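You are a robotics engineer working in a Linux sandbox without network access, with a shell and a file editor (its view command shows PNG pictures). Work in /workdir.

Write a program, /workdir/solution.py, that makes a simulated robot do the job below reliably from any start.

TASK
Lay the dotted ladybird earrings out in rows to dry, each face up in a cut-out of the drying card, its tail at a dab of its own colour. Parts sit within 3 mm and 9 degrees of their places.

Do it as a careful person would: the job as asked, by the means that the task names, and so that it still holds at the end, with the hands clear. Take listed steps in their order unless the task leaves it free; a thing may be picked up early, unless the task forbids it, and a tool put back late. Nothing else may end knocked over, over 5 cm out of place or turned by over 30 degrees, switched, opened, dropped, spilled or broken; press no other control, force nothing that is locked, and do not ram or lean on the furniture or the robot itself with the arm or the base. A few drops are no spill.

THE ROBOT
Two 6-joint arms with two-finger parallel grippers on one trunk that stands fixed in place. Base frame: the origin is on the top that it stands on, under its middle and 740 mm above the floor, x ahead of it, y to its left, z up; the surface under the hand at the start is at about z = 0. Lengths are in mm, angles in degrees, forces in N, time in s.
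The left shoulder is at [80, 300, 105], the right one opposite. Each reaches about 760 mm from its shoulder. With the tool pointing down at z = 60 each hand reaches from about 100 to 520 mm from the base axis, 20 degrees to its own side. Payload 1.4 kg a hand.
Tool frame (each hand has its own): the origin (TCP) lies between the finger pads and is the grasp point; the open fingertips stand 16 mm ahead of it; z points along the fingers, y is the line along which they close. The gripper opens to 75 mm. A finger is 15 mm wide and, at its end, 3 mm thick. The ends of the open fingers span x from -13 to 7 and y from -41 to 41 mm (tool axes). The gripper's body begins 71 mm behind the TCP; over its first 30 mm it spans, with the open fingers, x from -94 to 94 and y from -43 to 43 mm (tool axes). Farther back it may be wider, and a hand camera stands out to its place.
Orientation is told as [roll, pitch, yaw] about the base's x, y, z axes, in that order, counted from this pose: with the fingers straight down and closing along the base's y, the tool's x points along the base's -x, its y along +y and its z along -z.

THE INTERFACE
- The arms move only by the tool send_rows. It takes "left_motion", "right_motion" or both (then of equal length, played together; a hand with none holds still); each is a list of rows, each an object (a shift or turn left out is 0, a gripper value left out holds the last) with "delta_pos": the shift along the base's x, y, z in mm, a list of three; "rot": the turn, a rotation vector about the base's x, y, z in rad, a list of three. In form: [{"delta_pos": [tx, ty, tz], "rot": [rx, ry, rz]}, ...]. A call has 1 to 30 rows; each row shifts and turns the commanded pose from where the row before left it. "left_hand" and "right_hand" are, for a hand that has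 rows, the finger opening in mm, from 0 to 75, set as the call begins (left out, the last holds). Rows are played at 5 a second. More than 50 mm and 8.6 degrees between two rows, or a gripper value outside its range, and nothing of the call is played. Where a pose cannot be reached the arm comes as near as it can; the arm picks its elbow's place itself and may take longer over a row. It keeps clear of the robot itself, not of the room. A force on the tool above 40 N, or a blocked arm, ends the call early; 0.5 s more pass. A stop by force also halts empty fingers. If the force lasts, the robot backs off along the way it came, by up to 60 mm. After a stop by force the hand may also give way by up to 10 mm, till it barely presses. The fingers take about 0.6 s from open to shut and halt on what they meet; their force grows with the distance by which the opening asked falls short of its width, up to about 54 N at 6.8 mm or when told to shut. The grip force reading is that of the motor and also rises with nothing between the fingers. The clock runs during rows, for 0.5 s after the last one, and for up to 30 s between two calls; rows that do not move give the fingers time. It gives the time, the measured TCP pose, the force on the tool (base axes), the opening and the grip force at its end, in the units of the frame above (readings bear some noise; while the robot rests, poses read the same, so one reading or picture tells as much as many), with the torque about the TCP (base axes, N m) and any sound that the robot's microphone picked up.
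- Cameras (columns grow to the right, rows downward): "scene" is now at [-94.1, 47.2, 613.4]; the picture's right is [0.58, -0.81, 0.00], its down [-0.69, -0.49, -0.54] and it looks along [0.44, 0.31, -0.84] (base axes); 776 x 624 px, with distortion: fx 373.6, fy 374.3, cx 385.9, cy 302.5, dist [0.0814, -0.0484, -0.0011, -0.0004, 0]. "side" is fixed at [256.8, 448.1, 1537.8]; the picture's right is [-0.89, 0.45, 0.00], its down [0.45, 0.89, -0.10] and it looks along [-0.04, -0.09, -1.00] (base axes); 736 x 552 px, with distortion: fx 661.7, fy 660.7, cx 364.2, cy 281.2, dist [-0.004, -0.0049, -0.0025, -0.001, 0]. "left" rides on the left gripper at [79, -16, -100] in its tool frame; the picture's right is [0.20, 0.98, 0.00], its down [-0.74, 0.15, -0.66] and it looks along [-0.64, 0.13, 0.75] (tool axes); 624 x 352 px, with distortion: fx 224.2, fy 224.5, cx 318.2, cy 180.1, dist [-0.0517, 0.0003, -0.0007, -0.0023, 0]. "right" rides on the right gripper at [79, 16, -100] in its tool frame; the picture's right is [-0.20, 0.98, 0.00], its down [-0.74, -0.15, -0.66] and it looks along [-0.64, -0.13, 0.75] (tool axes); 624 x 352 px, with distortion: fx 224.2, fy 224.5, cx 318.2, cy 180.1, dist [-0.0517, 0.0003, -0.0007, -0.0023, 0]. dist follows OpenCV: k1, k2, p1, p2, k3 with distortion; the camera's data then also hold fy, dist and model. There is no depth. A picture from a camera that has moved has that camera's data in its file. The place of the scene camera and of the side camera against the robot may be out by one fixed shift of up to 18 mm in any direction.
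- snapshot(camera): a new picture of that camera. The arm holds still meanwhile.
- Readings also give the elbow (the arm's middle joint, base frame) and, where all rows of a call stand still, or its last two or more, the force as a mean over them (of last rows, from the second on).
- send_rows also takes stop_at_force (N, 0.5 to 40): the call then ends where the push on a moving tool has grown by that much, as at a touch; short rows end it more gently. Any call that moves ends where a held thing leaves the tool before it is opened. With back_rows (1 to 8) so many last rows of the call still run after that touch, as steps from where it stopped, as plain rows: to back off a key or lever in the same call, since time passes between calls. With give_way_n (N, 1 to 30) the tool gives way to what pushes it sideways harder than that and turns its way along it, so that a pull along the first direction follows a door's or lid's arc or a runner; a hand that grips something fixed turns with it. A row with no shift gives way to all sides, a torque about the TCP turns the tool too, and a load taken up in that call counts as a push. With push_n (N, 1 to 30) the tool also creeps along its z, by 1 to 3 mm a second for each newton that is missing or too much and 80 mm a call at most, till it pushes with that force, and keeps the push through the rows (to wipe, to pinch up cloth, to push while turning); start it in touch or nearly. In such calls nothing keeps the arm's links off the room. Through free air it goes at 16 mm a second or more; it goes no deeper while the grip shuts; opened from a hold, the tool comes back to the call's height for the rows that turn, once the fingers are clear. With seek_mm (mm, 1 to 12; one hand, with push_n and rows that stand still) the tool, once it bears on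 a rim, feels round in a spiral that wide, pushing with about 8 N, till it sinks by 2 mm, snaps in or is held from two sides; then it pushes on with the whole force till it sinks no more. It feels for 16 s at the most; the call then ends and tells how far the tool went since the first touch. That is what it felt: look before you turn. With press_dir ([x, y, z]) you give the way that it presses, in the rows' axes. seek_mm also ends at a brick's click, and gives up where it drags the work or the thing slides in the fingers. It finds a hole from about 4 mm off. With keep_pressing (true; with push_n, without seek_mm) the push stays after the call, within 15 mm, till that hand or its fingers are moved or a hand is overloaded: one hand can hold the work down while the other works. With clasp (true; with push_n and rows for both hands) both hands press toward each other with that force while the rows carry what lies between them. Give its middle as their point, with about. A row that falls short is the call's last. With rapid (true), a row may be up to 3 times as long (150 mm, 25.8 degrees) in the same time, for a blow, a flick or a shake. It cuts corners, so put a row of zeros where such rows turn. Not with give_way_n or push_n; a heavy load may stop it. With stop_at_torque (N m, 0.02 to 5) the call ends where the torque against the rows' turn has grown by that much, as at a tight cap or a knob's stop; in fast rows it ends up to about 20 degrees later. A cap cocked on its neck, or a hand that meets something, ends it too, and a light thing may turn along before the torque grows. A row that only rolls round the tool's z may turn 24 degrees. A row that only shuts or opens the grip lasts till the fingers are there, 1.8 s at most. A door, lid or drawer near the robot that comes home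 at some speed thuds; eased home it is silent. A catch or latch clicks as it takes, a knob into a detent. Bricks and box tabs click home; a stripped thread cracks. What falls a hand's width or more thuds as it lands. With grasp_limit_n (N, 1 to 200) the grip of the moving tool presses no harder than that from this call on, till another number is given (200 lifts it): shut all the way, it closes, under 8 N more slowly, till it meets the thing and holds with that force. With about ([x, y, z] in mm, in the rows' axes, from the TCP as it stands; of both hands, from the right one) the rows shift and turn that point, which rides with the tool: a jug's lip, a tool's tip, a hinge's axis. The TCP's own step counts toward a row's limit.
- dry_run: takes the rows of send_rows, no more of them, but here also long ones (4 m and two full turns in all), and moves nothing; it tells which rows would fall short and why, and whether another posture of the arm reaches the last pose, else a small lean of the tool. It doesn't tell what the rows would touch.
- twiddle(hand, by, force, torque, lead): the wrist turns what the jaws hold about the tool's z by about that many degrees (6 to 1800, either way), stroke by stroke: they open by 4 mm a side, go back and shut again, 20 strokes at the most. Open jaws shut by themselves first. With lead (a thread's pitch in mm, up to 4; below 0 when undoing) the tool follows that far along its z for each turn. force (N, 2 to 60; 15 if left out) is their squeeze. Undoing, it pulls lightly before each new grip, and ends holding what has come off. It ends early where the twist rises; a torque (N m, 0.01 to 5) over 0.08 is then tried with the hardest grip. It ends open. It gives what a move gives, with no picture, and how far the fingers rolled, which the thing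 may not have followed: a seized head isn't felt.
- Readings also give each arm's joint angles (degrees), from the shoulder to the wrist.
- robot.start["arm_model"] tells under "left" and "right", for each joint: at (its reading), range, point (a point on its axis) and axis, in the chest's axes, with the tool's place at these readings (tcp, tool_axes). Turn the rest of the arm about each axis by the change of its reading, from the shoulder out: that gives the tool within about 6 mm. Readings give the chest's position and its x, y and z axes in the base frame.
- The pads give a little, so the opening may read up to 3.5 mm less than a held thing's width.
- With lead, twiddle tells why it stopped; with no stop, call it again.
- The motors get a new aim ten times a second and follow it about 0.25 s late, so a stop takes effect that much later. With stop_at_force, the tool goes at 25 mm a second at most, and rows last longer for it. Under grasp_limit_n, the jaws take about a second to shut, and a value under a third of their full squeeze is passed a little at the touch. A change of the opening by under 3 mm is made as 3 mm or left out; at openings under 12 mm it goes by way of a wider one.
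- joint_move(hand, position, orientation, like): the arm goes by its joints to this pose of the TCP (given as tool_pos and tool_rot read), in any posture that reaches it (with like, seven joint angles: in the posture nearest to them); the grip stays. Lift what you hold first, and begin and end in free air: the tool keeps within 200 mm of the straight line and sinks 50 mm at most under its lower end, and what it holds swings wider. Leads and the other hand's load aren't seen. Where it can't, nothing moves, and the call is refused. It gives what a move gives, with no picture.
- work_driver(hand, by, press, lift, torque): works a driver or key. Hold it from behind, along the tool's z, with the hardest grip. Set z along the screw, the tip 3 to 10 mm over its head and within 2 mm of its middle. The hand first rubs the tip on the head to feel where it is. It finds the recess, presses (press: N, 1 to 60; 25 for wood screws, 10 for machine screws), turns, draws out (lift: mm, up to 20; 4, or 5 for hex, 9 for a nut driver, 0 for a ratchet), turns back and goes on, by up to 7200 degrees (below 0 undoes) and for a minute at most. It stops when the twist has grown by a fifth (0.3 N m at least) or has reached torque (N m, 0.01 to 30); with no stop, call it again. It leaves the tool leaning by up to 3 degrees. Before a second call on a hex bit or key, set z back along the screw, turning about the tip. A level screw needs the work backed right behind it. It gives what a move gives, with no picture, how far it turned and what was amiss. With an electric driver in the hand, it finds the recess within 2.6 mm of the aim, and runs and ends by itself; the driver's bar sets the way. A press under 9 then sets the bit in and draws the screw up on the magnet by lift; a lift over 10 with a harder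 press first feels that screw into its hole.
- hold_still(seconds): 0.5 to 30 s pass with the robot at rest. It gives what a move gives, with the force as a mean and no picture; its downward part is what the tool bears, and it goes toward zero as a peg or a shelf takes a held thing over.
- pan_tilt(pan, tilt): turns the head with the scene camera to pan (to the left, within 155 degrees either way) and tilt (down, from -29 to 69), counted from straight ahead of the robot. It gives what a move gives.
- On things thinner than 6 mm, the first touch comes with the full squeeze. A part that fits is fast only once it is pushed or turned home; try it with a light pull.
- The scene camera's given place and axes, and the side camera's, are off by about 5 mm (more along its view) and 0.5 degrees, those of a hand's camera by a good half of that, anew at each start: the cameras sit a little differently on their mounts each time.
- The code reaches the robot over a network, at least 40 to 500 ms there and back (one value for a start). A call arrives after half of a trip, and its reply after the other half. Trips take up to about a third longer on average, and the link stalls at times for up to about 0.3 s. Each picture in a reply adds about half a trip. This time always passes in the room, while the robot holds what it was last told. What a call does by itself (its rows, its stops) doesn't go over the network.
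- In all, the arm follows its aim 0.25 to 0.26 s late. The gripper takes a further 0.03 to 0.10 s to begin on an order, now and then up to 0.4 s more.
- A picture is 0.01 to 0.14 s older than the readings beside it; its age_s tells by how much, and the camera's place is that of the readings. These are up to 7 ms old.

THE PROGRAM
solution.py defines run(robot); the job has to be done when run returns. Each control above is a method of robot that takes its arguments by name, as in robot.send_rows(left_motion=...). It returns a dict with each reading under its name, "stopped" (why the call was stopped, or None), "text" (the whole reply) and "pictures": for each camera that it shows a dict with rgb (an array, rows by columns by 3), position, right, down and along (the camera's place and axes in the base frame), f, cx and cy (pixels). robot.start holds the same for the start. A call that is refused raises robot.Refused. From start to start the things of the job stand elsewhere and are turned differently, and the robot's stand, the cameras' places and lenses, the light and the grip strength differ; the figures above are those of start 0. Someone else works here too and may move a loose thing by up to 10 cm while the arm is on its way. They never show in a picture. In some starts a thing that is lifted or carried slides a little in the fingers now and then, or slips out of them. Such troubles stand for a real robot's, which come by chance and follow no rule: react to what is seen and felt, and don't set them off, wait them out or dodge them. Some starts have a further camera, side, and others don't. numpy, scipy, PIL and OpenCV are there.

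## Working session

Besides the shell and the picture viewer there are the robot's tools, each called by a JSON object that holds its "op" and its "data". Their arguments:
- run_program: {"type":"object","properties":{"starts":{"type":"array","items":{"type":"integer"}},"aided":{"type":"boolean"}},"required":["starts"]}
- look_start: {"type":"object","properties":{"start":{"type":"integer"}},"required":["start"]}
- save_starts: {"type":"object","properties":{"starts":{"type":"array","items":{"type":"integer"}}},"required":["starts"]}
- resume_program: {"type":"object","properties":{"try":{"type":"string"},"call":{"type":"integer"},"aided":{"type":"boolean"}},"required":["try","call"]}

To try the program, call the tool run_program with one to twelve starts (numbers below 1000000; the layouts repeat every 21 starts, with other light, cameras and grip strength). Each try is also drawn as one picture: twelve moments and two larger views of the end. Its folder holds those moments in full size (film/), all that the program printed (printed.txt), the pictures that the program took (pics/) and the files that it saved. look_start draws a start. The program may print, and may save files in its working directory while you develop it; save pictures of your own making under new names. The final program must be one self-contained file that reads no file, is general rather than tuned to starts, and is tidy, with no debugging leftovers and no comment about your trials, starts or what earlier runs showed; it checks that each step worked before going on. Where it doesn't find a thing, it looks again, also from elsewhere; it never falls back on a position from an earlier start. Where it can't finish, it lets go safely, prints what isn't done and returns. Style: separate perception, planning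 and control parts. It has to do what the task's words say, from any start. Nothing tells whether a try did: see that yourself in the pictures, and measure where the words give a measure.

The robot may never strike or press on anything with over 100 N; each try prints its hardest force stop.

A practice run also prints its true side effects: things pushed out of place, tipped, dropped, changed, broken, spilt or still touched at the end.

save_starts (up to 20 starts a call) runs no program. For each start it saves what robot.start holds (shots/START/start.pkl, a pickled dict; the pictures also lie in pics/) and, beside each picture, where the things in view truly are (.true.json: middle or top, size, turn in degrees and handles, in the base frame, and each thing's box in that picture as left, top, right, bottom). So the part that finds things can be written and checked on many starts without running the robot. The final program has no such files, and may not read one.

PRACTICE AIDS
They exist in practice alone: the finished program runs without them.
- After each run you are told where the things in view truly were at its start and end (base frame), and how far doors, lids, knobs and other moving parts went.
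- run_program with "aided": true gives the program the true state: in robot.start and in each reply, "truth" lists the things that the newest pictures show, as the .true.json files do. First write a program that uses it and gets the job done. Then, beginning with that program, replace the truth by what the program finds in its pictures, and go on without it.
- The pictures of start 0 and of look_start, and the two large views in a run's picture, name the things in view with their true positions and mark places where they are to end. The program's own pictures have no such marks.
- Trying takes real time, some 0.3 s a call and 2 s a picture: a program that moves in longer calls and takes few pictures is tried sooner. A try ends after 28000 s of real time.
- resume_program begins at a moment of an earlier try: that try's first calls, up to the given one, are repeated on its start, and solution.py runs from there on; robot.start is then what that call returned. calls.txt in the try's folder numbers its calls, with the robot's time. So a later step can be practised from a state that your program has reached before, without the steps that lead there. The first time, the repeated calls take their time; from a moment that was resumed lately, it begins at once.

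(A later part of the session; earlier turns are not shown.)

{"op": "run_program", "data": {"starts": [148,149,151,152,153,155,159,162,163,165,166,167]}}

```text
start 148: the program ran to its end; ended at 1133 s after 722 calls; force stops 0; side effects: none; picture: runs/030_start148/film.png
truly, at the start (base frame, mm): drying card middle [263.0, 59.0, 6.0], turned -92.0 degrees; red ladybird earring middle [272.0, -143.0, 5.0], turned -135.0 degrees; red ladybird earring middle [178.0, -210.0, 5.0], turned 154.0 degrees; yellow ladybird earring middle [234.0, 367.0, 5.0], turned 129.0 degrees; green ladybird earring middle [120.0, -165.0, 5.0], turned 34.0 degrees; green ladybird earring middle [267.0, 431.0, 5.0], turned -128.0 degrees; white ladybird earring middle [396.0, -2.0, 5.0], turned 89.0 degrees; white ladybird earring middle [408.0, 364.0, 5.0], turned 107.0 degrees; green ladybird earring middle [441.0, -201.0, 5.0], turned -93.0 degrees; green ladybird earring middle [166.0, 285.0, 5.0], turned 144.0 degrees; white ladybird earring middle [413.0, -148.0, 5.0], turned 165.0 degrees; white ladybird earring middle [376.0, 265.0, 5.0], turned -87.0 degrees; red ladybird earring middle [314.0, -228.0, 5.0], turned -70.0 degrees; red ladybird earring middle [336.0, -171.0, 5.0], turned 43.0 degrees; yellow ladybird earring middle [388.0, 204.0, 5.0], turned -18.0 degrees; yellow ladybird earring middle [294.0, 298.0, 5.0], turned -58.0 degrees
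truly, at the end (base frame, mm): drying card middle [263.0, 59.0, 6.0], turned -92.0 degrees; red ladybird earring middle [314.0, 184.0, 13.0], turned -91.0 degrees; red ladybird earring middle [313.0, 148.0, 13.0], turned -90.0 degrees; yellow ladybird earring middle [229.0, -66.0, 13.0], turned -93.0 degrees; yellow ladybird earring middle [230.0, -31.0, 13.0], turned -92.0 degrees; green ladybird earring middle [309.0, 3.0, 13.0], turned -92.0 degrees; green ladybird earring middle [236.0, 186.0, 13.0], turned -92.0 degrees; white ladybird earring middle [234.0, 114.0, 13.0], turned -91.0 degrees; white ladybird earring middle [309.0, -33.0, 13.0], turned -92.0 degrees; green ladybird earring middle [310.0, 40.0, 13.0], turned -92.0 degrees; green ladybird earring middle [235.0, 149.0, 13.0], turned -92.0 degrees; white ladybird earring middle [307.0, -68.0, 13.0], turned -92.0 degrees; white ladybird earring middle [233.0, 79.0, 13.0], turned -91.0 degrees; red ladybird earring middle [232.0, 42.0, 13.0], turned -92.0 degrees; red ladybird earring middle [231.0, 6.0, 13.0], turned -92.0 degrees; yellow ladybird earring middle [312.0, 111.0, 13.0], turned -91.0 degrees
All earrings lie in their cut-outs.
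calls 722 pics 216 real 757 s cpu 58 {'pick': 18, 'drag': 0, 'seat': 16, 'put_down': 2, 'empty_hand': 0, 'search': 0, 'calibrate': 2}

start 149: the program ran to its end; ended at 1511 s after 831 calls; force stops 0; side effects: none; picture: runs/030_start149/film.png
truly, at the start (base frame, mm): drying card middle [276.0, 6.0, 6.0], turned -87.0 degrees; red ladybird earring middle [281.0, -232.0, 5.0], turned -156.0 degrees; red ladybird earring middle [201.0, -222.0, 5.0], turned -40.0 degrees; yellow ladybird earring middle [314.0, 313.0, 5.0], turned -143.0 degrees; yellow ladybird earring middle [187.0, 252.0, 5.0], turned -157.0 degrees; green ladybird earring middle [91.0, -131.0, 5.0], turned -41.0 degrees; green ladybird earring middle [295.0, 420.0, 5.0], turned 77.0 degrees; white ladybird earring middle [429.0, -121.0, 5.0], turned -32.0 degrees; white ladybird earring middle [418.0, 248.0, 5.0], turned -78.0 degrees; green ladybird earring middle [476.0, -268.0, 5.0], turned -116.0 degrees; green ladybird earring middle [-29.0, 129.0, 5.0], turned 21.0 degrees; white ladybird earring middle [372.0, -310.0, 5.0], turned -89.0 degrees; white ladybird earring middle [338.0, 230.0, 5.0], turned 7.0 degrees; red ladybird earring middle [195.0, -295.0, 5.0], turned -110.0 degrees; red ladybird earring middle [388.0, -233.0, 5.0], turned 36.0 degrees; yellow ladybird earring middle [436.0, 31.0, 5.0], turned 144.0 degrees
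truly, at the end (base frame, mm): drying card middle [276.0, 6.0, 6.0], turned -87.0 degrees; red ladybird earring middle [320.0, 99.0, 13.0], turned -87.0 degrees; red ladybird earring middle [247.0, -14.0, 13.0], turned -87.0 degrees; yellow ladybird earring middle [250.0, -86.0, 13.0], turned -87.0 degrees; yellow ladybird earring middle [321.0, 63.0, 13.0], turned -87.0 degrees; green ladybird earring middle [327.0, -45.0, 13.0], turned -87.0 degrees; green ladybird earring middle [241.0, 94.0, 13.0], turned -88.0 degrees; white ladybird earring middle [331.0, -117.0, 13.0], turned -87.0 degrees; white ladybird earring middle [329.0, -81.0, 13.0], turned -87.0 degrees; green ladybird earring middle [325.0, -10.0, 13.0], turned -86.0 degrees; green ladybird earring middle [240.0, 132.0, 13.0], turned -87.0 degrees; white ladybird earring middle [245.0, 23.0, 13.0], turned -87.0 degrees; white ladybird earring middle [242.0, 59.0, 13.0], turned -86.0 degrees; red ladybird earring middle [249.0, -50.0, 13.0], turned -88.0 degrees; red ladybird earring middle [318.0, 135.0, 13.0], turned -88.0 degrees; yellow ladybird earring middle [253.0, -121.0, 13.0], turned -87.0 degrees
All earrings lie in their cut-outs.
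calls 831 pics 246 real 981 s cpu 72 {'pick': 20, 'drag': 0, 'seat': 17, 'put_down': 3, 'empty_hand': 1, 'search': 0, 'calibrate': 2}

start 151: the program ran to its end; ended at 1499 s after 848 calls; force stops 0; side effects: none; picture: runs/030_start151/film.png
truly, at the start (base frame, mm): drying card middle [242.0, 78.0, 6.0], turned 2.0 degrees; red ladybird earring middle [335.0, -57.0, 5.0], turned 175.0 degrees; red ladybird earring middle [68.0, -132.0, 5.0], turned -112.0 degrees; yellow ladybird earring middle [341.0, 392.0, 5.0], turned -149.0 degrees; yellow ladybird earring middle [125.0, 360.0, 5.0], turned 100.0 degrees; green ladybird earring middle [158.0, -71.0, 5.0], turned 166.0 degrees; green ladybird earring middle [270.0, 394.0, 5.0], turned -85.0 degrees; white ladybird earring middle [442.0, 15.0, 5.0], turned -171.0 degrees; white ladybird earring middle [410.0, 456.0, 5.0], turned -76.0 degrees; green ladybird earring middle [439.0, -160.0, 5.0], turned -140.0 degrees; green ladybird earring middle [296.0, 207.0, 5.0], turned 34.0 degrees; white ladybird earring middle [257.0, -155.0, 5.0], turned 5.0 degrees; white ladybird earring middle [231.0, 205.0, 5.0], turned -60.0 degrees; red ladybird earring middle [242.0, -229.0, 5.0], turned -63.0 degrees; red ladybird earring middle [361.0, -126.0, 5.0], turned 96.0 degrees; yellow ladybird earring middle [447.0, 285.0, 5.0], turned -99.0 degrees
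truly, at the end (base frame, mm): drying card middle [242.0, 78.0, 6.0], turned 1.0 degrees; red ladybird earring middle [151.0, 125.0, 13.0], turned 1.0 degrees; red ladybird earring middle [115.0, 124.0, 13.0], turned 1.0 degrees; yellow ladybird earring middle [223.0, 126.0, 13.0], turned 1.0 degrees; yellow ladybird earring middle [369.0, 52.0, 13.0], turned 2.0 degrees; green ladybird earring middle [259.0, 127.0, 13.0], turned 2.0 degrees; green ladybird earring middle [295.0, 127.0, 13.0], turned 1.0 degrees; white ladybird earring middle [367.0, 130.0, 13.0], turned 1.0 degrees; white ladybird earring middle [331.0, 128.0, 13.0], turned 0.0 degrees; green ladybird earring middle [153.0, 46.0, 13.0], turned 1.0 degrees; green ladybird earring middle [116.0, 45.0, 13.0], turned 0.0 degrees; white ladybird earring middle [189.0, 47.0, 13.0], turned 2.0 degrees; white ladybird earring middle [225.0, 48.0, 13.0], turned 2.0 degrees; red ladybird earring middle [296.0, 50.0, 13.0], turned 1.0 degrees; red ladybird earring middle [262.0, 48.0, 13.0], turned 2.0 degrees; yellow ladybird earring middle [333.0, 51.0, 13.0], turned 0.0 degrees
All earrings lie in their cut-outs.
calls 848 pics 256 real 970 s cpu 68 {'pick': 20, 'drag': 0, 'seat': 17, 'put_down': 3, 'empty_hand': 1, 'search': 1, 'calibrate': 2}

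start 152: the program ran to its end; ended at 1077 s after 655 calls; force stops 0; side effects: none; picture: runs/030_start152/film.png
truly, at the start (base frame, mm): drying card middle [244.0, 61.0, 6.0], turned -93.0 degrees; red ladybird earring middle [240.0, -197.0, 5.0], turned -135.0 degrees; red ladybird earring middle [156.0, -241.0, 5.0], turned 43.0 degrees; yellow ladybird earring middle [359.0, 342.0, 5.0], turned -66.0 degrees; yellow ladybird earring middle [283.0, 400.0, 5.0], turned 9.0 degrees; green ladybird earring middle [82.0, -99.0, 5.0], turned 20.0 degrees; green ladybird earring middle [270.0, 330.0, 5.0], turned -56.0 degrees; white ladybird earring middle [402.0, -76.0, 5.0], turned -96.0 degrees; white ladybird earring middle [359.0, 392.0, 5.0], turned 64.0 degrees; green ladybird earring middle [382.0, -305.0, 5.0], turned -29.0 degrees; green ladybird earring middle [198.0, 320.0, 5.0], turned 56.0 degrees; white ladybird earring middle [269.0, -265.0, 5.0], turned 176.0 degrees; white ladybird earring middle [381.0, 183.0, 5.0], turned -69.0 degrees; red ladybird earring middle [204.0, -317.0, 5.0], turned -87.0 degrees; red ladybird earring middle [316.0, -157.0, 5.0], turned -133.0 degrees; yellow ladybird earring middle [340.0, 273.0, 5.0], turned -35.0 degrees
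truly, at the end (base frame, mm): drying card middle [244.0, 61.0, 6.0], turned -93.0 degrees; red ladybird earring middle [212.0, 9.0, 13.0], turned -94.0 degrees; red ladybird earring middle [213.0, 45.0, 13.0], turned -93.0 degrees; yellow ladybird earring middle [207.0, -63.0, 13.0], turned -94.0 degrees; yellow ladybird earring middle [210.0, -27.0, 13.0], turned -94.0 degrees; green ladybird earring middle [290.0, 5.0, 13.0], turned -93.0 degrees; green ladybird earring middle [219.0, 152.0, 13.0], turned -93.0 degrees; white ladybird earring middle [284.0, -67.0, 13.0], turned -94.0 degrees; white ladybird earring middle [215.0, 81.0, 13.0], turned -94.0 degrees; green ladybird earring middle [292.0, 40.0, 13.0], turned -94.0 degrees; green ladybird earring middle [221.0, 189.0, 13.0], turned -93.0 degrees; white ladybird earring middle [286.0, -31.0, 13.0], turned -93.0 degrees; white ladybird earring middle [217.0, 117.0, 13.0], turned -94.0 degrees; red ladybird earring middle [298.0, 148.0, 13.0], turned -94.0 degrees; red ladybird earring middle [299.0, 184.0, 13.0], turned -93.0 degrees; yellow ladybird earring middle [293.0, 76.0, 13.0], turned -93.0 degrees
All earrings lie in their cut-outs.
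calls 655 pics 198 real 715 s cpu 50 {'pick': 17, 'drag': 0, 'seat': 16, 'put_down': 1, 'empty_hand': 0, 'search': 0, 'calibrate': 2}

start 153: the program ran to its end; ended at 1395 s after 854 calls; force stops 0; side effects: none; picture: runs/030_start153/film.png
truly, at the start (base frame, mm): drying card middle [245.0, 2.0, 6.0], turned 12.0 degrees; red ladybird earring middle [204.0, -182.0, 5.0], turned 77.0 degrees; red ladybird earring middle [164.0, -339.0, 5.0], turned 44.0 degrees; yellow ladybird earring middle [387.0, 355.0, 5.0], turned 13.0 degrees; yellow ladybird earring middle [338.0, 246.0, 5.0], turned -99.0 degrees; green ladybird earring middle [265.0, -217.0, 5.0], turned 149.0 degrees; green ladybird earring middle [260.0, 280.0, 5.0], turned -166.0 degrees; white ladybird earring middle [442.0, -237.0, 5.0], turned 81.0 degrees; white ladybird earring middle [455.0, 322.0, 5.0], turned -60.0 degrees; green ladybird earring middle [527.0, -301.0, 5.0], turned 60.0 degrees; green ladybird earring middle [154.0, 189.0, 5.0], turned -169.0 degrees; white ladybird earring middle [340.0, -317.0, 5.0], turned 5.0 degrees; white ladybird earring middle [352.0, 169.0, 5.0], turned 13.0 degrees; red ladybird earring middle [231.0, -303.0, 5.0], turned 174.0 degrees; red ladybird earring middle [367.0, -197.0, 5.0], turned -87.0 degrees; yellow ladybird earring middle [438.0, 166.0, 5.0], turned -36.0 degrees
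truly, at the end (base frame, mm): drying card middle [245.0, 2.0, 6.0], turned 12.0 degrees; red ladybird earring middle [112.0, 22.0, 13.0], turned 12.0 degrees; red ladybird earring middle [269.0, -24.0, 13.0], turned 12.0 degrees; yellow ladybird earring middle [340.0, -9.0, 13.0], turned 12.0 degrees; yellow ladybird earring middle [217.0, 45.0, 13.0], turned 12.0 degrees; green ladybird earring middle [163.0, -46.0, 13.0], turned 12.0 degrees; green ladybird earring middle [288.0, 60.0, 13.0], turned 12.0 degrees; white ladybird earring middle [234.0, -32.0, 13.0], turned 11.0 degrees; white ladybird earring middle [358.0, 75.0, 13.0], turned 12.0 degrees; green ladybird earring middle [128.0, -54.0, 13.0], turned 12.0 degrees; green ladybird earring middle [253.0, 53.0, 13.0], turned 12.0 degrees; white ladybird earring middle [198.0, -40.0, 13.0], turned 12.0 degrees; white ladybird earring middle [323.0, 68.0, 13.0], turned 12.0 degrees; red ladybird earring middle [305.0, -17.0, 13.0], turned 11.0 degrees; red ladybird earring middle [147.0, 29.0, 13.0], turned 12.0 degrees; yellow ladybird earring middle [375.0, -1.0, 13.0], turned 12.0 degrees
All earrings lie in their cut-outs.
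calls 854 pics 244 real 923 s cpu 61 {'pick': 24, 'drag': 0, 'seat': 16, 'put_down': 8, 'empty_hand': 0, 'search': 0, 'calibrate': 2}

start 155: the program ran to its end; ended at 1605 s after 945 calls; force stops 0; side effects: none; picture: runs/030_start155/film.png
truly, at the start (base frame, mm): drying card middle [251.0, -1.0, 6.0], turned 172.0 degrees; red ladybird earring middle [275.0, -183.0, 5.0], turned 101.0 degrees; red ladybird earring middle [234.0, -327.0, 5.0], turned 20.0 degrees; yellow ladybird earring middle [351.0, 230.0, 5.0], turned -166.0 degrees; yellow ladybird earring middle [43.0, 172.0, 5.0], turned 176.0 degrees; green ladybird earring middle [148.0, -153.0, 5.0], turned 45.0 degrees; green ladybird earring middle [200.0, 208.0, 5.0], turned -133.0 degrees; white ladybird earring middle [428.0, -190.0, 5.0], turned -120.0 degrees; white ladybird earring middle [267.0, 350.0, 5.0], turned -132.0 degrees; green ladybird earring middle [397.0, -397.0, 5.0], turned -20.0 degrees; green ladybird earring middle [126.0, 184.0, 5.0], turned -104.0 degrees; white ladybird earring middle [319.0, -373.0, 5.0], turned 126.0 degrees; white ladybird earring middle [343.0, 166.0, 5.0], turned -9.0 degrees; red ladybird earring middle [345.0, -302.0, 5.0], turned 66.0 degrees; red ladybird earring middle [359.0, -158.0, 5.0], turned 150.0 degrees; yellow ladybird earring middle [389.0, 146.0, 5.0], turned -159.0 degrees
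truly, at the end (base frame, mm): drying card middle [251.0, -1.0, 6.0], turned 172.0 degrees; red ladybird earring middle [201.0, 36.0, 13.0], turned 171.0 degrees; red ladybird earring middle [368.0, -68.0, 13.0], turned 172.0 degrees; yellow ladybird earring middle [166.0, 42.0, 13.0], turned 172.0 degrees; yellow ladybird earring middle [297.0, -58.0, 13.0], turned 172.0 degrees; green ladybird earring middle [226.0, -47.0, 13.0], turned 172.0 degrees; green ladybird earring middle [344.0, 14.0, 13.0], turned 170.0 degrees; white ladybird earring middle [154.0, -35.0, 13.0], turned 169.0 degrees; white ladybird earring middle [273.0, 25.0, 13.0], turned 172.0 degrees; green ladybird earring middle [379.0, 8.0, 13.0], turned 173.0 degrees; green ladybird earring middle [190.0, -41.0, 13.0], turned 171.0 degrees; white ladybird earring middle [119.0, -31.0, 13.0], turned 172.0 degrees; white ladybird earring middle [308.0, 21.0, 13.0], turned 171.0 degrees; red ladybird earring middle [237.0, 31.0, 13.0], turned 172.0 degrees; red ladybird earring middle [332.0, -63.0, 13.0], turned 172.0 degrees; yellow ladybird earring middle [262.0, -52.0, 13.0], turned 172.0 degrees
All earrings lie in their cut-outs.
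calls 945 pics 280 real 1067 s cpu 87 {'pick': 24, 'drag': 1, 'seat': 19, 'put_down': 3, 'empty_hand': 5, 'search': 1, 'calibrate': 2}

start 159: the program ran to its end; ended at 1302 s after 802 calls; force stops 0; side effects: none; picture: runs/030_start159/film.png
truly, at the start (base frame, mm): drying card middle [234.0, 198.0, 6.0], turned -90.0 degrees; red ladybird earring middle [157.0, -47.0, 5.0], turned 103.0 degrees; red ladybird earring middle [43.0, -139.0, 5.0], turned -165.0 degrees; yellow ladybird earring middle [280.0, 561.0, 5.0], turned -1.0 degrees; yellow ladybird earring middle [103.0, 424.0, 5.0], turned 81.0 degrees; green ladybird earring middle [-38.0, 142.0, 5.0], turned -141.0 degrees; green ladybird earring middle [120.0, 542.0, 5.0], turned -95.0 degrees; white ladybird earring middle [365.0, 52.0, 5.0], turned -56.0 degrees; white ladybird earring middle [460.0, 484.0, 5.0], turned -111.0 degrees; green ladybird earring middle [365.0, -118.0, 5.0], turned -108.0 degrees; green ladybird earring middle [-53.0, 415.0, 5.0], turned -51.0 degrees; white ladybird earring middle [249.0, -74.0, 5.0], turned -115.0 degrees; white ladybird earring middle [325.0, 448.0, 5.0], turned -72.0 degrees; red ladybird earring middle [252.0, -123.0, 5.0], turned -84.0 degrees; red ladybird earring middle [235.0, -18.0, 5.0], turned -127.0 degrees; yellow ladybird earring middle [363.0, 387.0, 5.0], turned -102.0 degrees
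truly, at the end (base frame, mm): drying card middle [234.0, 198.0, 6.0], turned -90.0 degrees; red ladybird earring middle [204.0, 145.0, 13.0], turned -90.0 degrees; red ladybird earring middle [284.0, 323.0, 13.0], turned -90.0 degrees; yellow ladybird earring middle [282.0, 251.0, 13.0], turned -90.0 degrees; yellow ladybird earring middle [202.0, 72.0, 13.0], turned -91.0 degrees; green ladybird earring middle [282.0, 180.0, 13.0], turned -89.0 degrees; green ladybird earring middle [205.0, 288.0, 13.0], turned -90.0 degrees; white ladybird earring middle [281.0, 71.0, 13.0], turned -91.0 degrees; white ladybird earring middle [205.0, 252.0, 13.0], turned -90.0 degrees; green ladybird earring middle [205.0, 324.0, 13.0], turned -91.0 degrees; green ladybird earring middle [282.0, 144.0, 13.0], turned -90.0 degrees; white ladybird earring middle [281.0, 108.0, 13.0], turned -90.0 degrees; white ladybird earring middle [204.0, 217.0, 13.0], turned -90.0 degrees; red ladybird earring middle [283.0, 288.0, 13.0], turned -90.0 degrees; red ladybird earring middle [204.0, 180.0, 13.0], turned -90.0 degrees; yellow ladybird earring middle [203.0, 108.0, 13.0], turned -91.0 degrees
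All earrings lie in their cut-outs.
calls 802 pics 231 real 862 s cpu 64 {'pick': 23, 'drag': 0, 'seat': 17, 'put_down': 4, 'empty_hand': 1, 'search': 1, 'calibrate': 2}

start 162: the program ran to its end; ended at 1185 s after 836 calls; force stops 0; side effects: none; picture: runs/030_start162/film.png
truly, at the start (base frame, mm): drying card middle [261.0, -48.0, 6.0], turned -90.0 degrees; red ladybird earring middle [395.0, -128.0, 5.0], turned -111.0 degrees; red ladybird earring middle [258.0, -254.0, 5.0], turned -127.0 degrees; yellow ladybird earring middle [340.0, 256.0, 5.0], turned -130.0 degrees; yellow ladybird earring middle [169.0, 320.0, 5.0], turned -61.0 degrees; green ladybird earring middle [156.0, -342.0, 5.0], turned -75.0 degrees; green ladybird earring middle [293.0, 331.0, 5.0], turned 150.0 degrees; white ladybird earring middle [412.0, -201.0, 5.0], turned -8.0 degrees; white ladybird earring middle [445.0, 325.0, 5.0], turned 137.0 degrees; green ladybird earring middle [347.0, -317.0, 5.0], turned -6.0 degrees; green ladybird earring middle [141.0, 76.0, 5.0], turned -156.0 degrees; white ladybird earring middle [402.0, -337.0, 5.0], turned -106.0 degrees; white ladybird earring middle [385.0, 207.0, 5.0], turned -89.0 degrees; red ladybird earring middle [238.0, -339.0, 5.0], turned -70.0 degrees; red ladybird earring middle [345.0, -260.0, 5.0], turned -121.0 degrees; yellow ladybird earring middle [445.0, 93.0, 5.0], turned -174.0 degrees
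truly, at the end (base frame, mm): drying card middle [261.0, -48.0, 6.0], turned -90.0 degrees; red ladybird earring middle [310.0, 77.0, 13.0], turned -89.0 degrees; red ladybird earring middle [230.0, -65.0, 13.0], turned -90.0 degrees; yellow ladybird earring middle [309.0, -29.0, 13.0], turned -90.0 degrees; yellow ladybird earring middle [309.0, 6.0, 13.0], turned -91.0 degrees; green ladybird earring middle [308.0, -65.0, 13.0], turned -90.0 degrees; green ladybird earring middle [232.0, 42.0, 13.0], turned -90.0 degrees; white ladybird earring middle [230.0, -29.0, 13.0], turned -90.0 degrees; white ladybird earring middle [307.0, -138.0, 13.0], turned -91.0 degrees; green ladybird earring middle [308.0, -102.0, 13.0], turned -91.0 degrees; green ladybird earring middle [232.0, 79.0, 13.0], turned -91.0 degrees; white ladybird earring middle [307.0, -175.0, 13.0], turned -90.0 degrees; white ladybird earring middle [231.0, 6.0, 13.0], turned -90.0 degrees; red ladybird earring middle [230.0, -101.0, 13.0], turned -90.0 degrees; red ladybird earring middle [309.0, 43.0, 13.0], turned -90.0 degrees; yellow ladybird earring middle [230.0, -137.0, 13.0], turned -90.0 degrees
All earrings lie in their cut-outs.
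calls 836 pics 256 real 824 s cpu 63 {'pick': 19, 'drag': 2, 'seat': 16, 'put_down': 3, 'empty_hand': 0, 'search': 1, 'calibrate': 2}

start 163: the program ran to its end; ended at 1074 s after 707 calls; force stops 0; side effects: none; picture: runs/030_start163/film.png
truly, at the start (base frame, mm): drying card middle [297.0, -28.0, 6.0], turned -91.0 degrees; red ladybird earring middle [155.0, -121.0, 5.0], turned -93.0 degrees; red ladybird earring middle [226.0, -305.0, 5.0], turned -148.0 degrees; yellow ladybird earring middle [342.0, 305.0, 5.0], turned 108.0 degrees; yellow ladybird earring middle [218.0, 232.0, 5.0], turned 24.0 degrees; green ladybird earring middle [86.0, -141.0, 5.0], turned 47.0 degrees; green ladybird earring middle [342.0, 251.0, 5.0], turned -76.0 degrees; white ladybird earring middle [442.0, -202.0, 5.0], turned 127.0 degrees; white ladybird earring middle [480.0, 316.0, 5.0], turned -41.0 degrees; green ladybird earring middle [377.0, -317.0, 5.0], turned -148.0 degrees; green ladybird earring middle [134.0, 6.0, 5.0], turned -93.0 degrees; white ladybird earring middle [496.0, -303.0, 5.0], turned 94.0 degrees; white ladybird earring middle [367.0, 167.0, 5.0], turned -46.0 degrees; red ladybird earring middle [215.0, -361.0, 5.0], turned -67.0 degrees; red ladybird earring middle [373.0, -241.0, 5.0], turned -103.0 degrees; yellow ladybird earring middle [432.0, 160.0, 5.0], turned -151.0 degrees
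truly, at the end (base frame, mm): drying card middle [297.0, -28.0, 6.0], turned -91.0 degrees; red ladybird earring middle [347.0, 61.0, 13.0], turned -92.0 degrees; red ladybird earring middle [267.0, -46.0, 13.0], turned -92.0 degrees; yellow ladybird earring middle [345.0, -12.0, 13.0], turned -92.0 degrees; yellow ladybird earring middle [265.0, -119.0, 13.0], turned -91.0 degrees; green ladybird earring middle [344.0, -84.0, 13.0], turned -91.0 degrees; green ladybird earring middle [269.0, 98.0, 13.0], turned -91.0 degrees; white ladybird earring middle [267.0, -9.0, 13.0], turned -91.0 degrees; white ladybird earring middle [343.0, -155.0, 13.0], turned -91.0 degrees; green ladybird earring middle [345.0, -47.0, 13.0], turned -91.0 degrees; green ladybird earring middle [268.0, 62.0, 13.0], turned -91.0 degrees; white ladybird earring middle [344.0, -119.0, 13.0], turned -91.0 degrees; white ladybird earring middle [268.0, 26.0, 13.0], turned -91.0 degrees; red ladybird earring middle [266.0, -82.0, 13.0], turned -91.0 degrees; red ladybird earring middle [347.0, 97.0, 13.0], turned -91.0 degrees; yellow ladybird earring middle [346.0, 24.0, 13.0], turned -91.0 degrees
All earrings lie in their cut-outs.
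calls 707 pics 207 real 737 s cpu 54 {'pick': 20, 'drag': 0, 'seat': 16, 'put_down': 4, 'empty_hand': 0, 'search': 0, 'calibrate': 2}

start 165: the program ran to its end; ended at 1198 s after 775 calls; force stops 0; side effects: none; picture: runs/030_start165/film.png
truly, at the start (base frame, mm): drying card middle [332.0, -28.0, 6.0], turned -87.0 degrees; red ladybird earring middle [275.0, -233.0, 5.0], turned 90.0 degrees; red ladybird earring middle [224.0, -278.0, 5.0], turned 127.0 degrees; yellow ladybird earring middle [329.0, 283.0, 5.0], turned 29.0 degrees; yellow ladybird earring middle [225.0, 233.0, 5.0], turned -168.0 degrees; green ladybird earring middle [175.0, -204.0, 5.0], turned -167.0 degrees; green ladybird earring middle [326.0, 227.0, 5.0], turned -95.0 degrees; white ladybird earring middle [422.0, -231.0, 5.0], turned -56.0 degrees; white ladybird earring middle [439.0, 288.0, 5.0], turned -142.0 degrees; green ladybird earring middle [444.0, -372.0, 5.0], turned 67.0 degrees; green ladybird earring middle [112.0, 105.0, 5.0], turned 4.0 degrees; white ladybird earring middle [414.0, -280.0, 5.0], turned -87.0 degrees; white ladybird earring middle [390.0, 167.0, 5.0], turned 77.0 degrees; red ladybird earring middle [378.0, -346.0, 5.0], turned -69.0 degrees; red ladybird earring middle [346.0, -240.0, 5.0], turned 86.0 degrees; yellow ladybird earring middle [465.0, 223.0, 5.0], turned 29.0 degrees
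truly, at the end (base frame, mm): drying card middle [332.0, -28.0, 6.0], turned -87.0 degrees; red ladybird earring middle [305.0, -83.0, 13.0], turned -86.0 degrees; red ladybird earring middle [302.0, -47.0, 13.0], turned -87.0 degrees; yellow ladybird earring middle [306.0, -119.0, 13.0], turned -87.0 degrees; yellow ladybird earring middle [376.0, 28.0, 13.0], turned -87.0 degrees; green ladybird earring middle [381.0, -43.0, 13.0], turned -87.0 degrees; green ladybird earring middle [296.0, 97.0, 13.0], turned -87.0 degrees; white ladybird earring middle [385.0, -152.0, 13.0], turned -88.0 degrees; white ladybird earring middle [384.0, -115.0, 13.0], turned -87.0 degrees; green ladybird earring middle [383.0, -80.0, 13.0], turned -87.0 degrees; green ladybird earring middle [298.0, 61.0, 13.0], turned -88.0 degrees; white ladybird earring middle [301.0, -11.0, 13.0], turned -88.0 degrees; white ladybird earring middle [299.0, 24.0, 13.0], turned -88.0 degrees; red ladybird earring middle [373.0, 100.0, 13.0], turned -89.0 degrees; red ladybird earring middle [375.0, 64.0, 13.0], turned -87.0 degrees; yellow ladybird earring middle [378.0, -7.0, 13.0], turned -88.0 degrees
All earrings lie in their cut-outs.
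calls 775 pics 230 real 811 s cpu 62 {'pick': 20, 'drag': 0, 'seat': 16, 'put_down': 4, 'empty_hand': 0, 'search': 0, 'calibrate': 2}

start 166: the program ran to its end; ended at 1351 s after 809 calls; force stops 0; side effects: none; picture: runs/030_start166/film.png
truly, at the start (base frame, mm): drying card middle [241.0, -42.0, 6.0], turned -101.0 degrees; red ladybird earring middle [265.0, -275.0, 5.0], turned -141.0 degrees; red ladybird earring middle [134.0, -337.0, 5.0], turned -93.0 degrees; yellow ladybird earring middle [264.0, 365.0, 5.0], turned 34.0 degrees; yellow ladybird earring middle [182.0, 266.0, 5.0], turned 83.0 degrees; green ladybird earring middle [52.0, -145.0, 5.0], turned 122.0 degrees; green ladybird earring middle [306.0, 290.0, 5.0], turned -103.0 degrees; white ladybird earring middle [423.0, -232.0, 5.0], turned -1.0 degrees; white ladybird earring middle [388.0, 280.0, 5.0], turned 126.0 degrees; green ladybird earring middle [496.0, -282.0, 5.0], turned 37.0 degrees; green ladybird earring middle [78.0, 52.0, 5.0], turned -146.0 degrees; white ladybird earring middle [355.0, -324.0, 5.0], turned 103.0 degrees; white ladybird earring middle [405.0, 125.0, 5.0], turned -78.0 degrees; red ladybird earring middle [278.0, -348.0, 5.0], turned -162.0 degrees; red ladybird earring middle [368.0, -254.0, 5.0], turned -69.0 degrees; yellow ladybird earring middle [378.0, 178.0, 5.0], turned -119.0 degrees
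truly, at the end (base frame, mm): drying card middle [241.0, -42.0, 6.0], turned -101.0 degrees; red ladybird earring middle [202.0, -89.0, 13.0], turned -100.0 degrees; red ladybird earring middle [311.0, 73.0, 13.0], turned -100.0 degrees; yellow ladybird earring middle [291.0, -33.0, 13.0], turned -101.0 degrees; yellow ladybird earring middle [195.0, -125.0, 13.0], turned -101.0 degrees; green ladybird earring middle [285.0, -68.0, 13.0], turned -101.0 degrees; green ladybird earring middle [235.0, 87.0, 13.0], turned -100.0 degrees; white ladybird earring middle [264.0, -175.0, 13.0], turned -101.0 degrees; white ladybird earring middle [272.0, -140.0, 13.0], turned -101.0 degrees; green ladybird earring middle [278.0, -104.0, 13.0], turned -101.0 degrees; green ladybird earring middle [228.0, 52.0, 13.0], turned -100.0 degrees; white ladybird earring middle [215.0, -19.0, 13.0], turned -99.0 degrees; white ladybird earring middle [222.0, 16.0, 13.0], turned -101.0 degrees; red ladybird earring middle [208.0, -55.0, 13.0], turned -101.0 degrees; red ladybird earring middle [304.0, 37.0, 13.0], turned -103.0 degrees; yellow ladybird earring middle [298.0, 3.0, 13.0], turned -100.0 degrees
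All earrings lie in their cut-outs.
calls 809 pics 240 real 896 s cpu 62 {'pick': 19, 'drag': 2, 'seat': 16, 'put_down': 3, 'empty_hand': 0, 'search': 1, 'calibrate': 2}

start 167: the program ran to its end; ended at 1192 s after 732 calls; force stops 0; side effects: none; picture: runs/030_start167/film.png
truly, at the start (base frame, mm): drying card middle [239.0, -47.0, 6.0], turned 137.0 degrees; red ladybird earring middle [272.0, -282.0, 5.0], turned -129.0 degrees; red ladybird earring middle [179.0, -313.0, 5.0], turned -8.0 degrees; yellow ladybird earring middle [477.0, 189.0, 5.0], turned -91.0 degrees; yellow ladybird earring middle [53.0, 160.0, 5.0], turned -125.0 degrees; green ladybird earring middle [207.0, -249.0, 5.0], turned -127.0 degrees; green ladybird earring middle [230.0, 313.0, 5.0], turned -68.0 degrees; white ladybird earring middle [408.0, -269.0, 5.0], turned -56.0 degrees; white ladybird earring middle [395.0, 356.0, 5.0], turned 80.0 degrees; green ladybird earring middle [411.0, -314.0, 5.0], turned 87.0 degrees; green ladybird earring middle [208.0, 187.0, 5.0], turned 162.0 degrees; white ladybird earring middle [439.0, -368.0, 5.0], turned 9.0 degrees; white ladybird earring middle [379.0, 247.0, 5.0], turned -124.0 degrees; red ladybird earring middle [279.0, -343.0, 5.0], turned 154.0 degrees; red ladybird earring middle [335.0, -272.0, 5.0], turned -139.0 degrees; yellow ladybird earring middle [292.0, 240.0, 5.0], turned -76.0 degrees
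truly, at the end (base frame, mm): drying card middle [239.0, -47.0, 6.0], turned 137.0 degrees; red ladybird earring middle [298.0, -168.0, 13.0], turned 138.0 degrees; red ladybird earring middle [272.0, -144.0, 13.0], turned 138.0 degrees; yellow ladybird earring middle [245.0, -119.0, 13.0], turned 137.0 degrees; yellow ladybird earring middle [168.0, 61.0, 13.0], turned 137.0 degrees; green ladybird earring middle [325.0, -87.0, 13.0], turned 137.0 degrees; green ladybird earring middle [167.0, -45.0, 13.0], turned 136.0 degrees; white ladybird earring middle [140.0, -20.0, 13.0], turned 137.0 degrees; white ladybird earring middle [299.0, -63.0, 13.0], turned 137.0 degrees; green ladybird earring middle [351.0, -112.0, 13.0], turned 136.0 degrees; green ladybird earring middle [193.0, -69.0, 13.0], turned 137.0 degrees; white ladybird earring middle [114.0, 5.0, 13.0], turned 137.0 degrees; white ladybird earring middle [273.0, -37.0, 13.0], turned 137.0 degrees; red ladybird earring middle [247.0, -13.0, 13.0], turned 137.0 degrees; red ladybird earring middle [221.0, 12.0, 13.0], turned 137.0 degrees; yellow ladybird earring middle [194.0, 37.0, 13.0], turned 137.0 degrees
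All earrings lie in their cut-outs.
calls 732 pics 223 real 824 s cpu 56 {'pick': 18, 'drag': 1, 'seat': 16, 'put_down': 2, 'empty_hand': 0, 'search': 0, 'calibrate': 2}
```

```bash
cd /workdir; for s in 148 149 151 152 153 155 159 162 163 165 166 167; do echo == $s; grep "! \|REPLY\|is_seated -> False\|SOUND" runs/030_start$s/trace.txt | cut -c1-170; done; grep -B7 -A4 "! pick\|! seat" runs/030_start155/trace.txt | cut -c1-170 | head -80
```

```text
== 148
== 149
 520 p158   935s    REPLY send_rows ('stopped in row 30 (left hand): the arm was blocked; the commanded pose is now the measured one', ['left_ft_force: [0.6, -0.8, 1.1]',
 520 p158   935s    ! inspect Blocked('stopped in row 30 (left hand): the arm was blocked; the commanded pose is now the measured one')
 704 p213  1271s   is_seated -> False slot 6 par 0.00 0.00 [[-0.38 -0.38 10.58 -0.44]]
 729 p221  1310s    is_seated -> False slot 6 par 0.10 0.11 [[-0.34 -0.24 10.66 -0.31]]
== 151
 429 p130   769s   REPLY dry_run left hand would fall short: row 24 (row 24: the arm would meet the robot's body; short by 7.0 mm and 2.0 degrees; no clear posture reache
 759 p232  1340s   is_seated -> False slot 13 par 0.66 1.19 [[-0.39 -0.13 12.82 -0.76]]
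 766 p234  1352s    is_seated -> False slot 13 par 0.76 1.25 [[ 0.54 -0.15 14.04 -0.79]]
== 152
== 153
== 155
 335 p 97   574s    ! seat Setback('the earring has slid in the fingers')
 430 p125   731s    REPLY send_rows (None, ['left_ft_force: [1.3, 1.2, 0.3]', 'left_finger_force: 0.2', "left hand out of reach, approached as far as the arm can: row 1 (
 430 p125   731s    ! pick Halted('the arm fell short')
 431 p125   735s   REPLY send_rows (None, ['left_ft_force: [-1.2, -0.9, -3.1]', 'left_finger_force: 0.1', "left hand out of reach, approached as far as the arm can: row 1
 448 p129   770s   REPLY dry_run left hand would fall short: row 16 (row 16: the arm would meet the robot's body; short by 9.0 mm and 1.0 degrees; no clear posture reache
 449 p129   770s   REPLY dry_run left hand would fall short: row 26, 27, 28, 29, 30 (row 26: the arm would meet the robot's body; short by 29.0 mm and 7.0 degrees; no cle
 480 p135   845s    REPLY dry_run right hand would fall short: row 7, 8 (row 7: the arm would meet the robot's body; short by 4.0 mm and 0.0 degrees; another posture of t
 480 p135   845s    ! pick Unreachable('the arm would fall short')
 669 p199  1138s    is_seated -> False slot 8 par 0.00 0.00 [[-0.82  0.13 14.63  0.61]]
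 801 p241  1342s   is_seated -> False slot 0 par 0.53 0.93 [[-0.4   0.19 13.91  0.11]]
 843 p253  1421s    is_seated -> False slot 0 par 0.60 0.85 [[-0.39  0.1  13.95  0.09]]
== 159
 126 p 35   217s    REPLY send_rows (None, ['left_ft_force: [0.7, -3.6, 3.0]', 'left_finger_force: 0.0', "left hand out of reach, approached as far as the arm can: row 1 
 126 p 35   217s    ! pick Halted('the arm fell short')
 694 p202  1110s   is_seated -> False slot 0 par 0.62 1.11 [[-0.43  0.11 12.89 -0.45]]
 730 p213  1180s    is_seated -> False slot 0 par 0.62 1.11 [[-0.43  0.11 12.89 -0.45]]
== 162
== 163
== 165
== 166
== 167
 321 p 93   551s    find_earring -> True yellow(377 163 0 -68°)c h0 0.2s
 321 p 93   551s   transfer -> T[left g(13,-20) cost 8.8 slot 3 spot False] 0.3s
 324 p 94   558s   find_earring -> True yellow(378 162 0 -69°)c h0 0.2s
 324 p 94   558s   pick left yellow(378 162 0 -69°) h1 (-1 -0 17 -167°)
 326 p 94   561s    settle 0 [-0.58 -0.31 -1.11 -0.1   0.22  0.09] [-0.58 -0.31 -1.11 -0.1   0.22  0.09]
 332 p 96   570s   seat left yellow(378 162 0 -69°) h1 3
 335 p 97   574s    held change None
 335 p 97   574s    ! seat Setback('the earring has slid in the fingers')
 335 p 97   574s   empty_hand left yellow(378 162 0 -69°) h2
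 337 p 97   579s    look_round
 343 p100   586s    put_down left yellow(378 162 0 -69°) h2 (200 300 0 24°)
 351 p100   604s   survey
--
 421 p123   717s   inspect yellow(35 189 0 -93°) h0
 424 p124   720s    find_earring -> True yellow(35 189 0 -94°)c h0 0.2s
 424 p124   720s   transfer -> T[left g(13,10) cost 16.9 slot None spot (220 160 0 -24°)] 0.5s
 427 p125   726s   find_earring -> True yellow(36 188 0 -94°)c h0 0.1s
 427 p125   726s   pick left yellow(36 188 0 -94°) h1 (-0 -0 17 -167°)
 430 p125   731s    REPLY send_rows (None, ['left_ft_force: [1.3, 1.2, 0.3]', 'left_finger_force: 0.2', "left hand out of reach, approached as far as the arm can: row 1 (
 430 p125   731s    settle 0 [ 2.   -0.88  0.27  0.07  0.28 -0.06] [ 2.   -0.88  0.27  0.07  0.28 -0.06]
 430 p125   731s    ! pick Halted('the arm fell short')
 430 p125   731s   empty_hand left yellow(36 188 0 -94°) h2
 431 p125   735s   REPLY send_rows (None, ['left_ft_force: [-1.2, -0.9, -3.1]', 'left_finger_force: 0.1', "left hand out of reach, approached as far as the arm can: row 1
 431 p125   735s   survey
 436 p125   750s    look_round
--
 464 p131   811s   survey
 468 p131   823s    look_round
 474 p134   830s    card (243 4 10 -99°) dabs rryyggwwggwwrryy walls [  inf 432.5] loose 9 g185,222 g150,-155 g388,-402 g112,192 w252,365 w338,162 w412,-180 w322,-362 y31
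 476 p134   839s   transfer -> T[right g(-167,-20) cost 13.1 slot 2 spot False] 0.1s
 479 p135   845s   find_earring -> True yellow(30 167 0 -102°)c h5 0.2s
 479 p135   845s   pick right yellow(30 167 0 -102°) h6 (1 0 17 13°)
 480 p135   845s    REPLY dry_run right hand would fall short: row 7, 8 (row 7: the arm would meet the robot's body; short by 4.0 mm and 0.0 degrees; another posture of t
 480 p135   845s    ! pick Unreachable('the arm would fall short')
 480 p135   845s   empty_hand right yellow(30 167 0 -102°) h7
 480 p135   845s   inspect yellow(30 167 0 -102°) h7
 480 p135   845s    survey
 484 p135   858s     look_round
```

```bash
cd /workdir; grep -B6 -A16 "the arm was blocked; the commanded pose is now the measured one', " runs/030_start149/trace.txt | cut -c1-330; echo; sed -n '/^ 421 /,/^ 560 /p' runs/030_start155/trace.txt | grep -v "look_round\|survey\|settle" | cut -c1-260 | head -60
```

```text
 503 p154   893s    settle 1 [-1.13 -0.18  1.77  0.18 -0.31  0.12] [ 0.06 -0.03  0.1   0.02 -0.53  0.11]
 506 p155   898s    is_seated -> True slot 11 par 0.00 0.00 [[ 0.62 -0.09 13.46  0.58]]
 506 p155   898s   inspect white(2 350 0 0°) h0
 506 p155   898s    survey
 510 p155   910s     look_round
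 516 p158   917s     card (269 -2 10 3°) dabs rryyggwwggwwrryy walls [  inf 467.5] loose 4 w2,350 w332,210 w400,238 w418,-140
 520 p158   935s    REPLY send_rows ('stopped in row 30 (left hand): the arm was blocked; the commanded pose is now the measured one', ['left_ft_force: [0.6, -0.8, 1.1]', 'left_mean force: [-6.94, -6.1, 5.07]', 'left_finger_force: 0.1', 'right_ft_force: [-1.0, -0.6, 0.4]', 'right_mean force: [0.3, 0.08, -2.65]', 'right_finger_fo
 520 p158   935s    ! inspect Blocked('stopped in row 30 (left hand): the arm was blocked; the commanded pose is now the measured one')
 520 p158   935s   empty_hand left white(2 350 0 0°) h1
 520 p158   935s   survey
 525 p158   950s    look_round
 531 p161   958s    card (269 -2 10 3°) dabs rryyggwwggwwrryy walls [  inf 467.5] loose 4 w2,350 w332,210 w400,238 w418,-140
 531 p161   958s   inspect white(2 350 0 0°) h1
 537 p162   977s    find_earring -> False white(2 350 0 0°) h1 0.3s
 540 p163   981s    find_earring -> False white(2 350 0 0°) h1 0.1s
 540 p163   981s    scan [  2. 350.   0.] []
 540 p163   981s   inspect white(332 210 0 0°) h0
 544 p164   992s    find_earring -> True white(331 209 0 97°)c h0 0.2s
 544 p164   992s   transfer -> T[left g(-0,-0) cost 0.6 slot 10 spot False] 0.1s
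 548 p165  1001s   find_earring -> True white(332 210 0 97°)c h0 0.2s
 548 p165  1001s   pick left white(332 210 0 97°) h1 (0 0 16 180°)
 550 p165  1005s    settle 0 [-1.36 -0.33  0.68 -0.42  0.22 -0.21] [-1.36 -0.33  0.68 -0.42  0.22 -0.21]
 556 p167  1014s   seat left white(332 210 0 97°) h1 10

 421 p123   717s    scan [ 90. 180.   0.] ['yellow(35 189 0 -93°) h0']
 421 p123   717s   inspect yellow(35 189 0 -93°) h0
 424 p124   720s    find_earring -> True yellow(35 189 0 -94°)c h0 0.2s
 424 p124   720s   transfer -> T[left g(13,10) cost 16.9 slot None spot (220 160 0 -24°)] 0.5s
 427 p125   726s   find_earring -> True yellow(36 188 0 -94°)c h0 0.1s
 427 p125   726s   pick left yellow(36 188 0 -94°) h1 (-0 -0 17 -167°)
 430 p125   731s    REPLY send_rows (None, ['left_ft_force: [1.3, 1.2, 0.3]', 'left_finger_force: 0.2', "left hand out of reach, approached as far as the arm can: row 1 (row 1: the arm would meet the robot's body; short by 6.0 mm and 2.0 degrees)", 'right_ft_f
 430 p125   731s    ! pick Halted('the arm fell short')
 430 p125   731s   empty_hand left yellow(36 188 0 -94°) h2
 431 p125   735s   REPLY send_rows (None, ['left_ft_force: [-1.2, -0.9, -3.1]', 'left_finger_force: 0.1', "left hand out of reach, approached as far as the arm can: row 13 (row 13: the arm would meet the robot's body; short by 4.0 mm and 1.0 degrees)", 'right_
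 442 p128   756s    card (243 4 10 -99°) dabs rryyggwwggwwrryy walls [  inf 432.5] loose 9 g185,222 g150,-155 g388,-402 g112,192 w252,365 w338,162 w412,-180 w322,-362 y36,188
 442 p128   756s   inspect yellow(36 188 0 -94°) h2
 447 p129   770s    find_earring -> True yellow(35 189 0 -94°)c h2 0.2s
 447 p129   770s   transfer -> T[left g(13,20) cost 30.9 slot None spot (220 160 0 72°)] 0.5s
 448 p129   770s   REPLY dry_run left hand would fall short: row 16 (row 16: the arm would meet the robot's body; short by 9.0 mm and 1.0 degrees; no clear posture reaches the last pose from here; it does with the tool turned by [-2.0, 14.0, 5.0] degrees about
 448 p129   770s   empty_hand left yellow(35 189 0 -94°)c h3
 448 p129   770s   transfer -> T[left g(-66,20) cost 37.3 slot None spot (220 160 0 -48°)] 0.6s
 449 p129   770s   REPLY dry_run left hand would fall short: row 26, 27, 28, 29, 30 (row 26: the arm would meet the robot's body; short by 29.0 mm and 7.0 degrees; no clear posture reaches the last pose from here; it does with the tool turned by [-13.0, 6.0, -
 449 p129   770s   empty_hand left yellow(35 189 0 -94°)c h4
 449 p129   770s   transfer -> T[left DRAG(-100,29) cost 22.9 slot None spot (19 152 0 -94°)] 0.3s
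 453 p130   784s   find_earring -> True yellow(35 188 0 -93°)c h4 0.1s
 453 p130   784s   drag left yellow(35 188 0 -93°) h5 (25 -3 17 75°) (19 152 0 -94°)
 460 p130   799s   inspect yellow(19 152 0 -94°) h5
 464 p131   811s    find_earring -> True yellow(31 165 0 -103°)c h5 0.3s
 464 p131   811s   transfer -> T[right g(-167,-20) cost 16.1 slot 2 spot False] 0.1s
 474 p134   830s    card (243 4 10 -99°) dabs rryyggwwggwwrryy walls [  inf 432.5] loose 9 g185,222 g150,-155 g388,-402 g112,192 w252,365 w338,162 w412,-180 w322,-362 y31,165
 476 p134   839s   transfer -> T[right g(-167,-20) cost 13.1 slot 2 spot False] 0.1s
 479 p135   845s   find_earring -> True yellow(30 167 0 -102°)c h5 0.2s
 479 p135   845s   pick right yellow(30 167 0 -102°) h6 (1 0 17 13°)
 480 p135   845s    REPLY dry_run right hand would fall short: row 7, 8 (row 7: the arm would meet the robot's body; short by 4.0 mm and 0.0 degrees; another posture of the arm reaches the last pose)
 480 p135   845s    ! pick Unreachable('the arm would fall short')
 480 p135   845s   empty_hand right yellow(30 167 0 -102°) h7
 480 p135   845s   inspect yellow(30 167 0 -102°) h7
 490 p138   865s     card (243 4 10 -99°) dabs rryyggwwggwwrryy walls [  inf 432.5] loose 9 g185,222 g150,-155 g388,-402 g112,192 w252,365 w338,162 w412,-180 w322,-362 y30,167
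 495 p139   880s    find_earring -> True yellow(30 166 0 -102°)c h7 0.2s
 495 p139   880s   transfer -> T[left g(13,-0) cost 19.8 slot 2 spot False] 0.1s
 498 p140   886s   find_earring -> True yellow(30 164 0 -102°)c h7 0.2s
 498 p140   886s   pick left yellow(30 164 0 -102°) h8 (0 0 16 -167°)
 506 p142   898s   seat left yellow(30 164 0 -102°) h8 2
 533 p154   929s    is_seated -> True slot 2 par 0.00 0.00 [[ 0.56  0.21 14.63 -0.29]]
 533 p154   929s  lay_out 2
 533 p154   929s   inspect green(112 192 0 0°) h0
 536 p155   934s    find_earring -> True green(107 193 0 -13°)c h0 0.2s
 536 p155   934s   transfer -> T[left g(-13,10) cost 3.7 slot 5 spot False] 0.1s
 539 p156   937s   find_earring -> True green(107 193 0 -14°)c h0 0.2s
 539 p156   937s   pick left green(107 193 0 -14°) h1 (-0 0 17 167°)
 549 p158   952s   seat left green(107 193 0 -14°) h1 5
 562 p163   970s    is_seated -> True slot 5 par 0.00 0.00 [[ 0.46  0.01 14.1  -0.5 ]]
 562 p163   970s   inspect green(185 222 0 0°) h0
 565 p164   975s    find_earring -> True green(183 222 0 -44°)c h0 0.2s
 565 p164   975s   transfer -> T[left g(-13,20) cost 6.3 slot 9 spot False] 0.5s
 568 p165   978s   find_earring -> True green(184 221 0 -43°)c h0 0.2s
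 568 p165   978s   pick left green(184 221 0 -43°) h1 (1 -0 17 167°)
 576 p167   991s   seat left green(184 221 0 -43°) h1 9
 593 p174  1011s    is_seated -> True slot 9 par 0.00 0.00 [[ 0.31  0.04 14.32 -0.19]]
 593 p174  1011s   inspect green(150 -155 0 0°) h0
 603 p177  1030s     card (243 5 10 -98°) dabs rryyggwwggwwrryy walls [  inf 432.5] loose 6 g150,-155 g388,-402 w252,365 w338,162 w412,-180 w322,-362
 608 p178  1044s    find_earring -> True green(149 -155 0 136°)c h0 0.2s
 608 p178  1044s   transfer -> T[right g(180,-0) cost 0.4 slot 4 spot False] 0.1s
 611 p179  1048s   find_earring -> True green(149 -154 0 135°)c h0 0.2s
```

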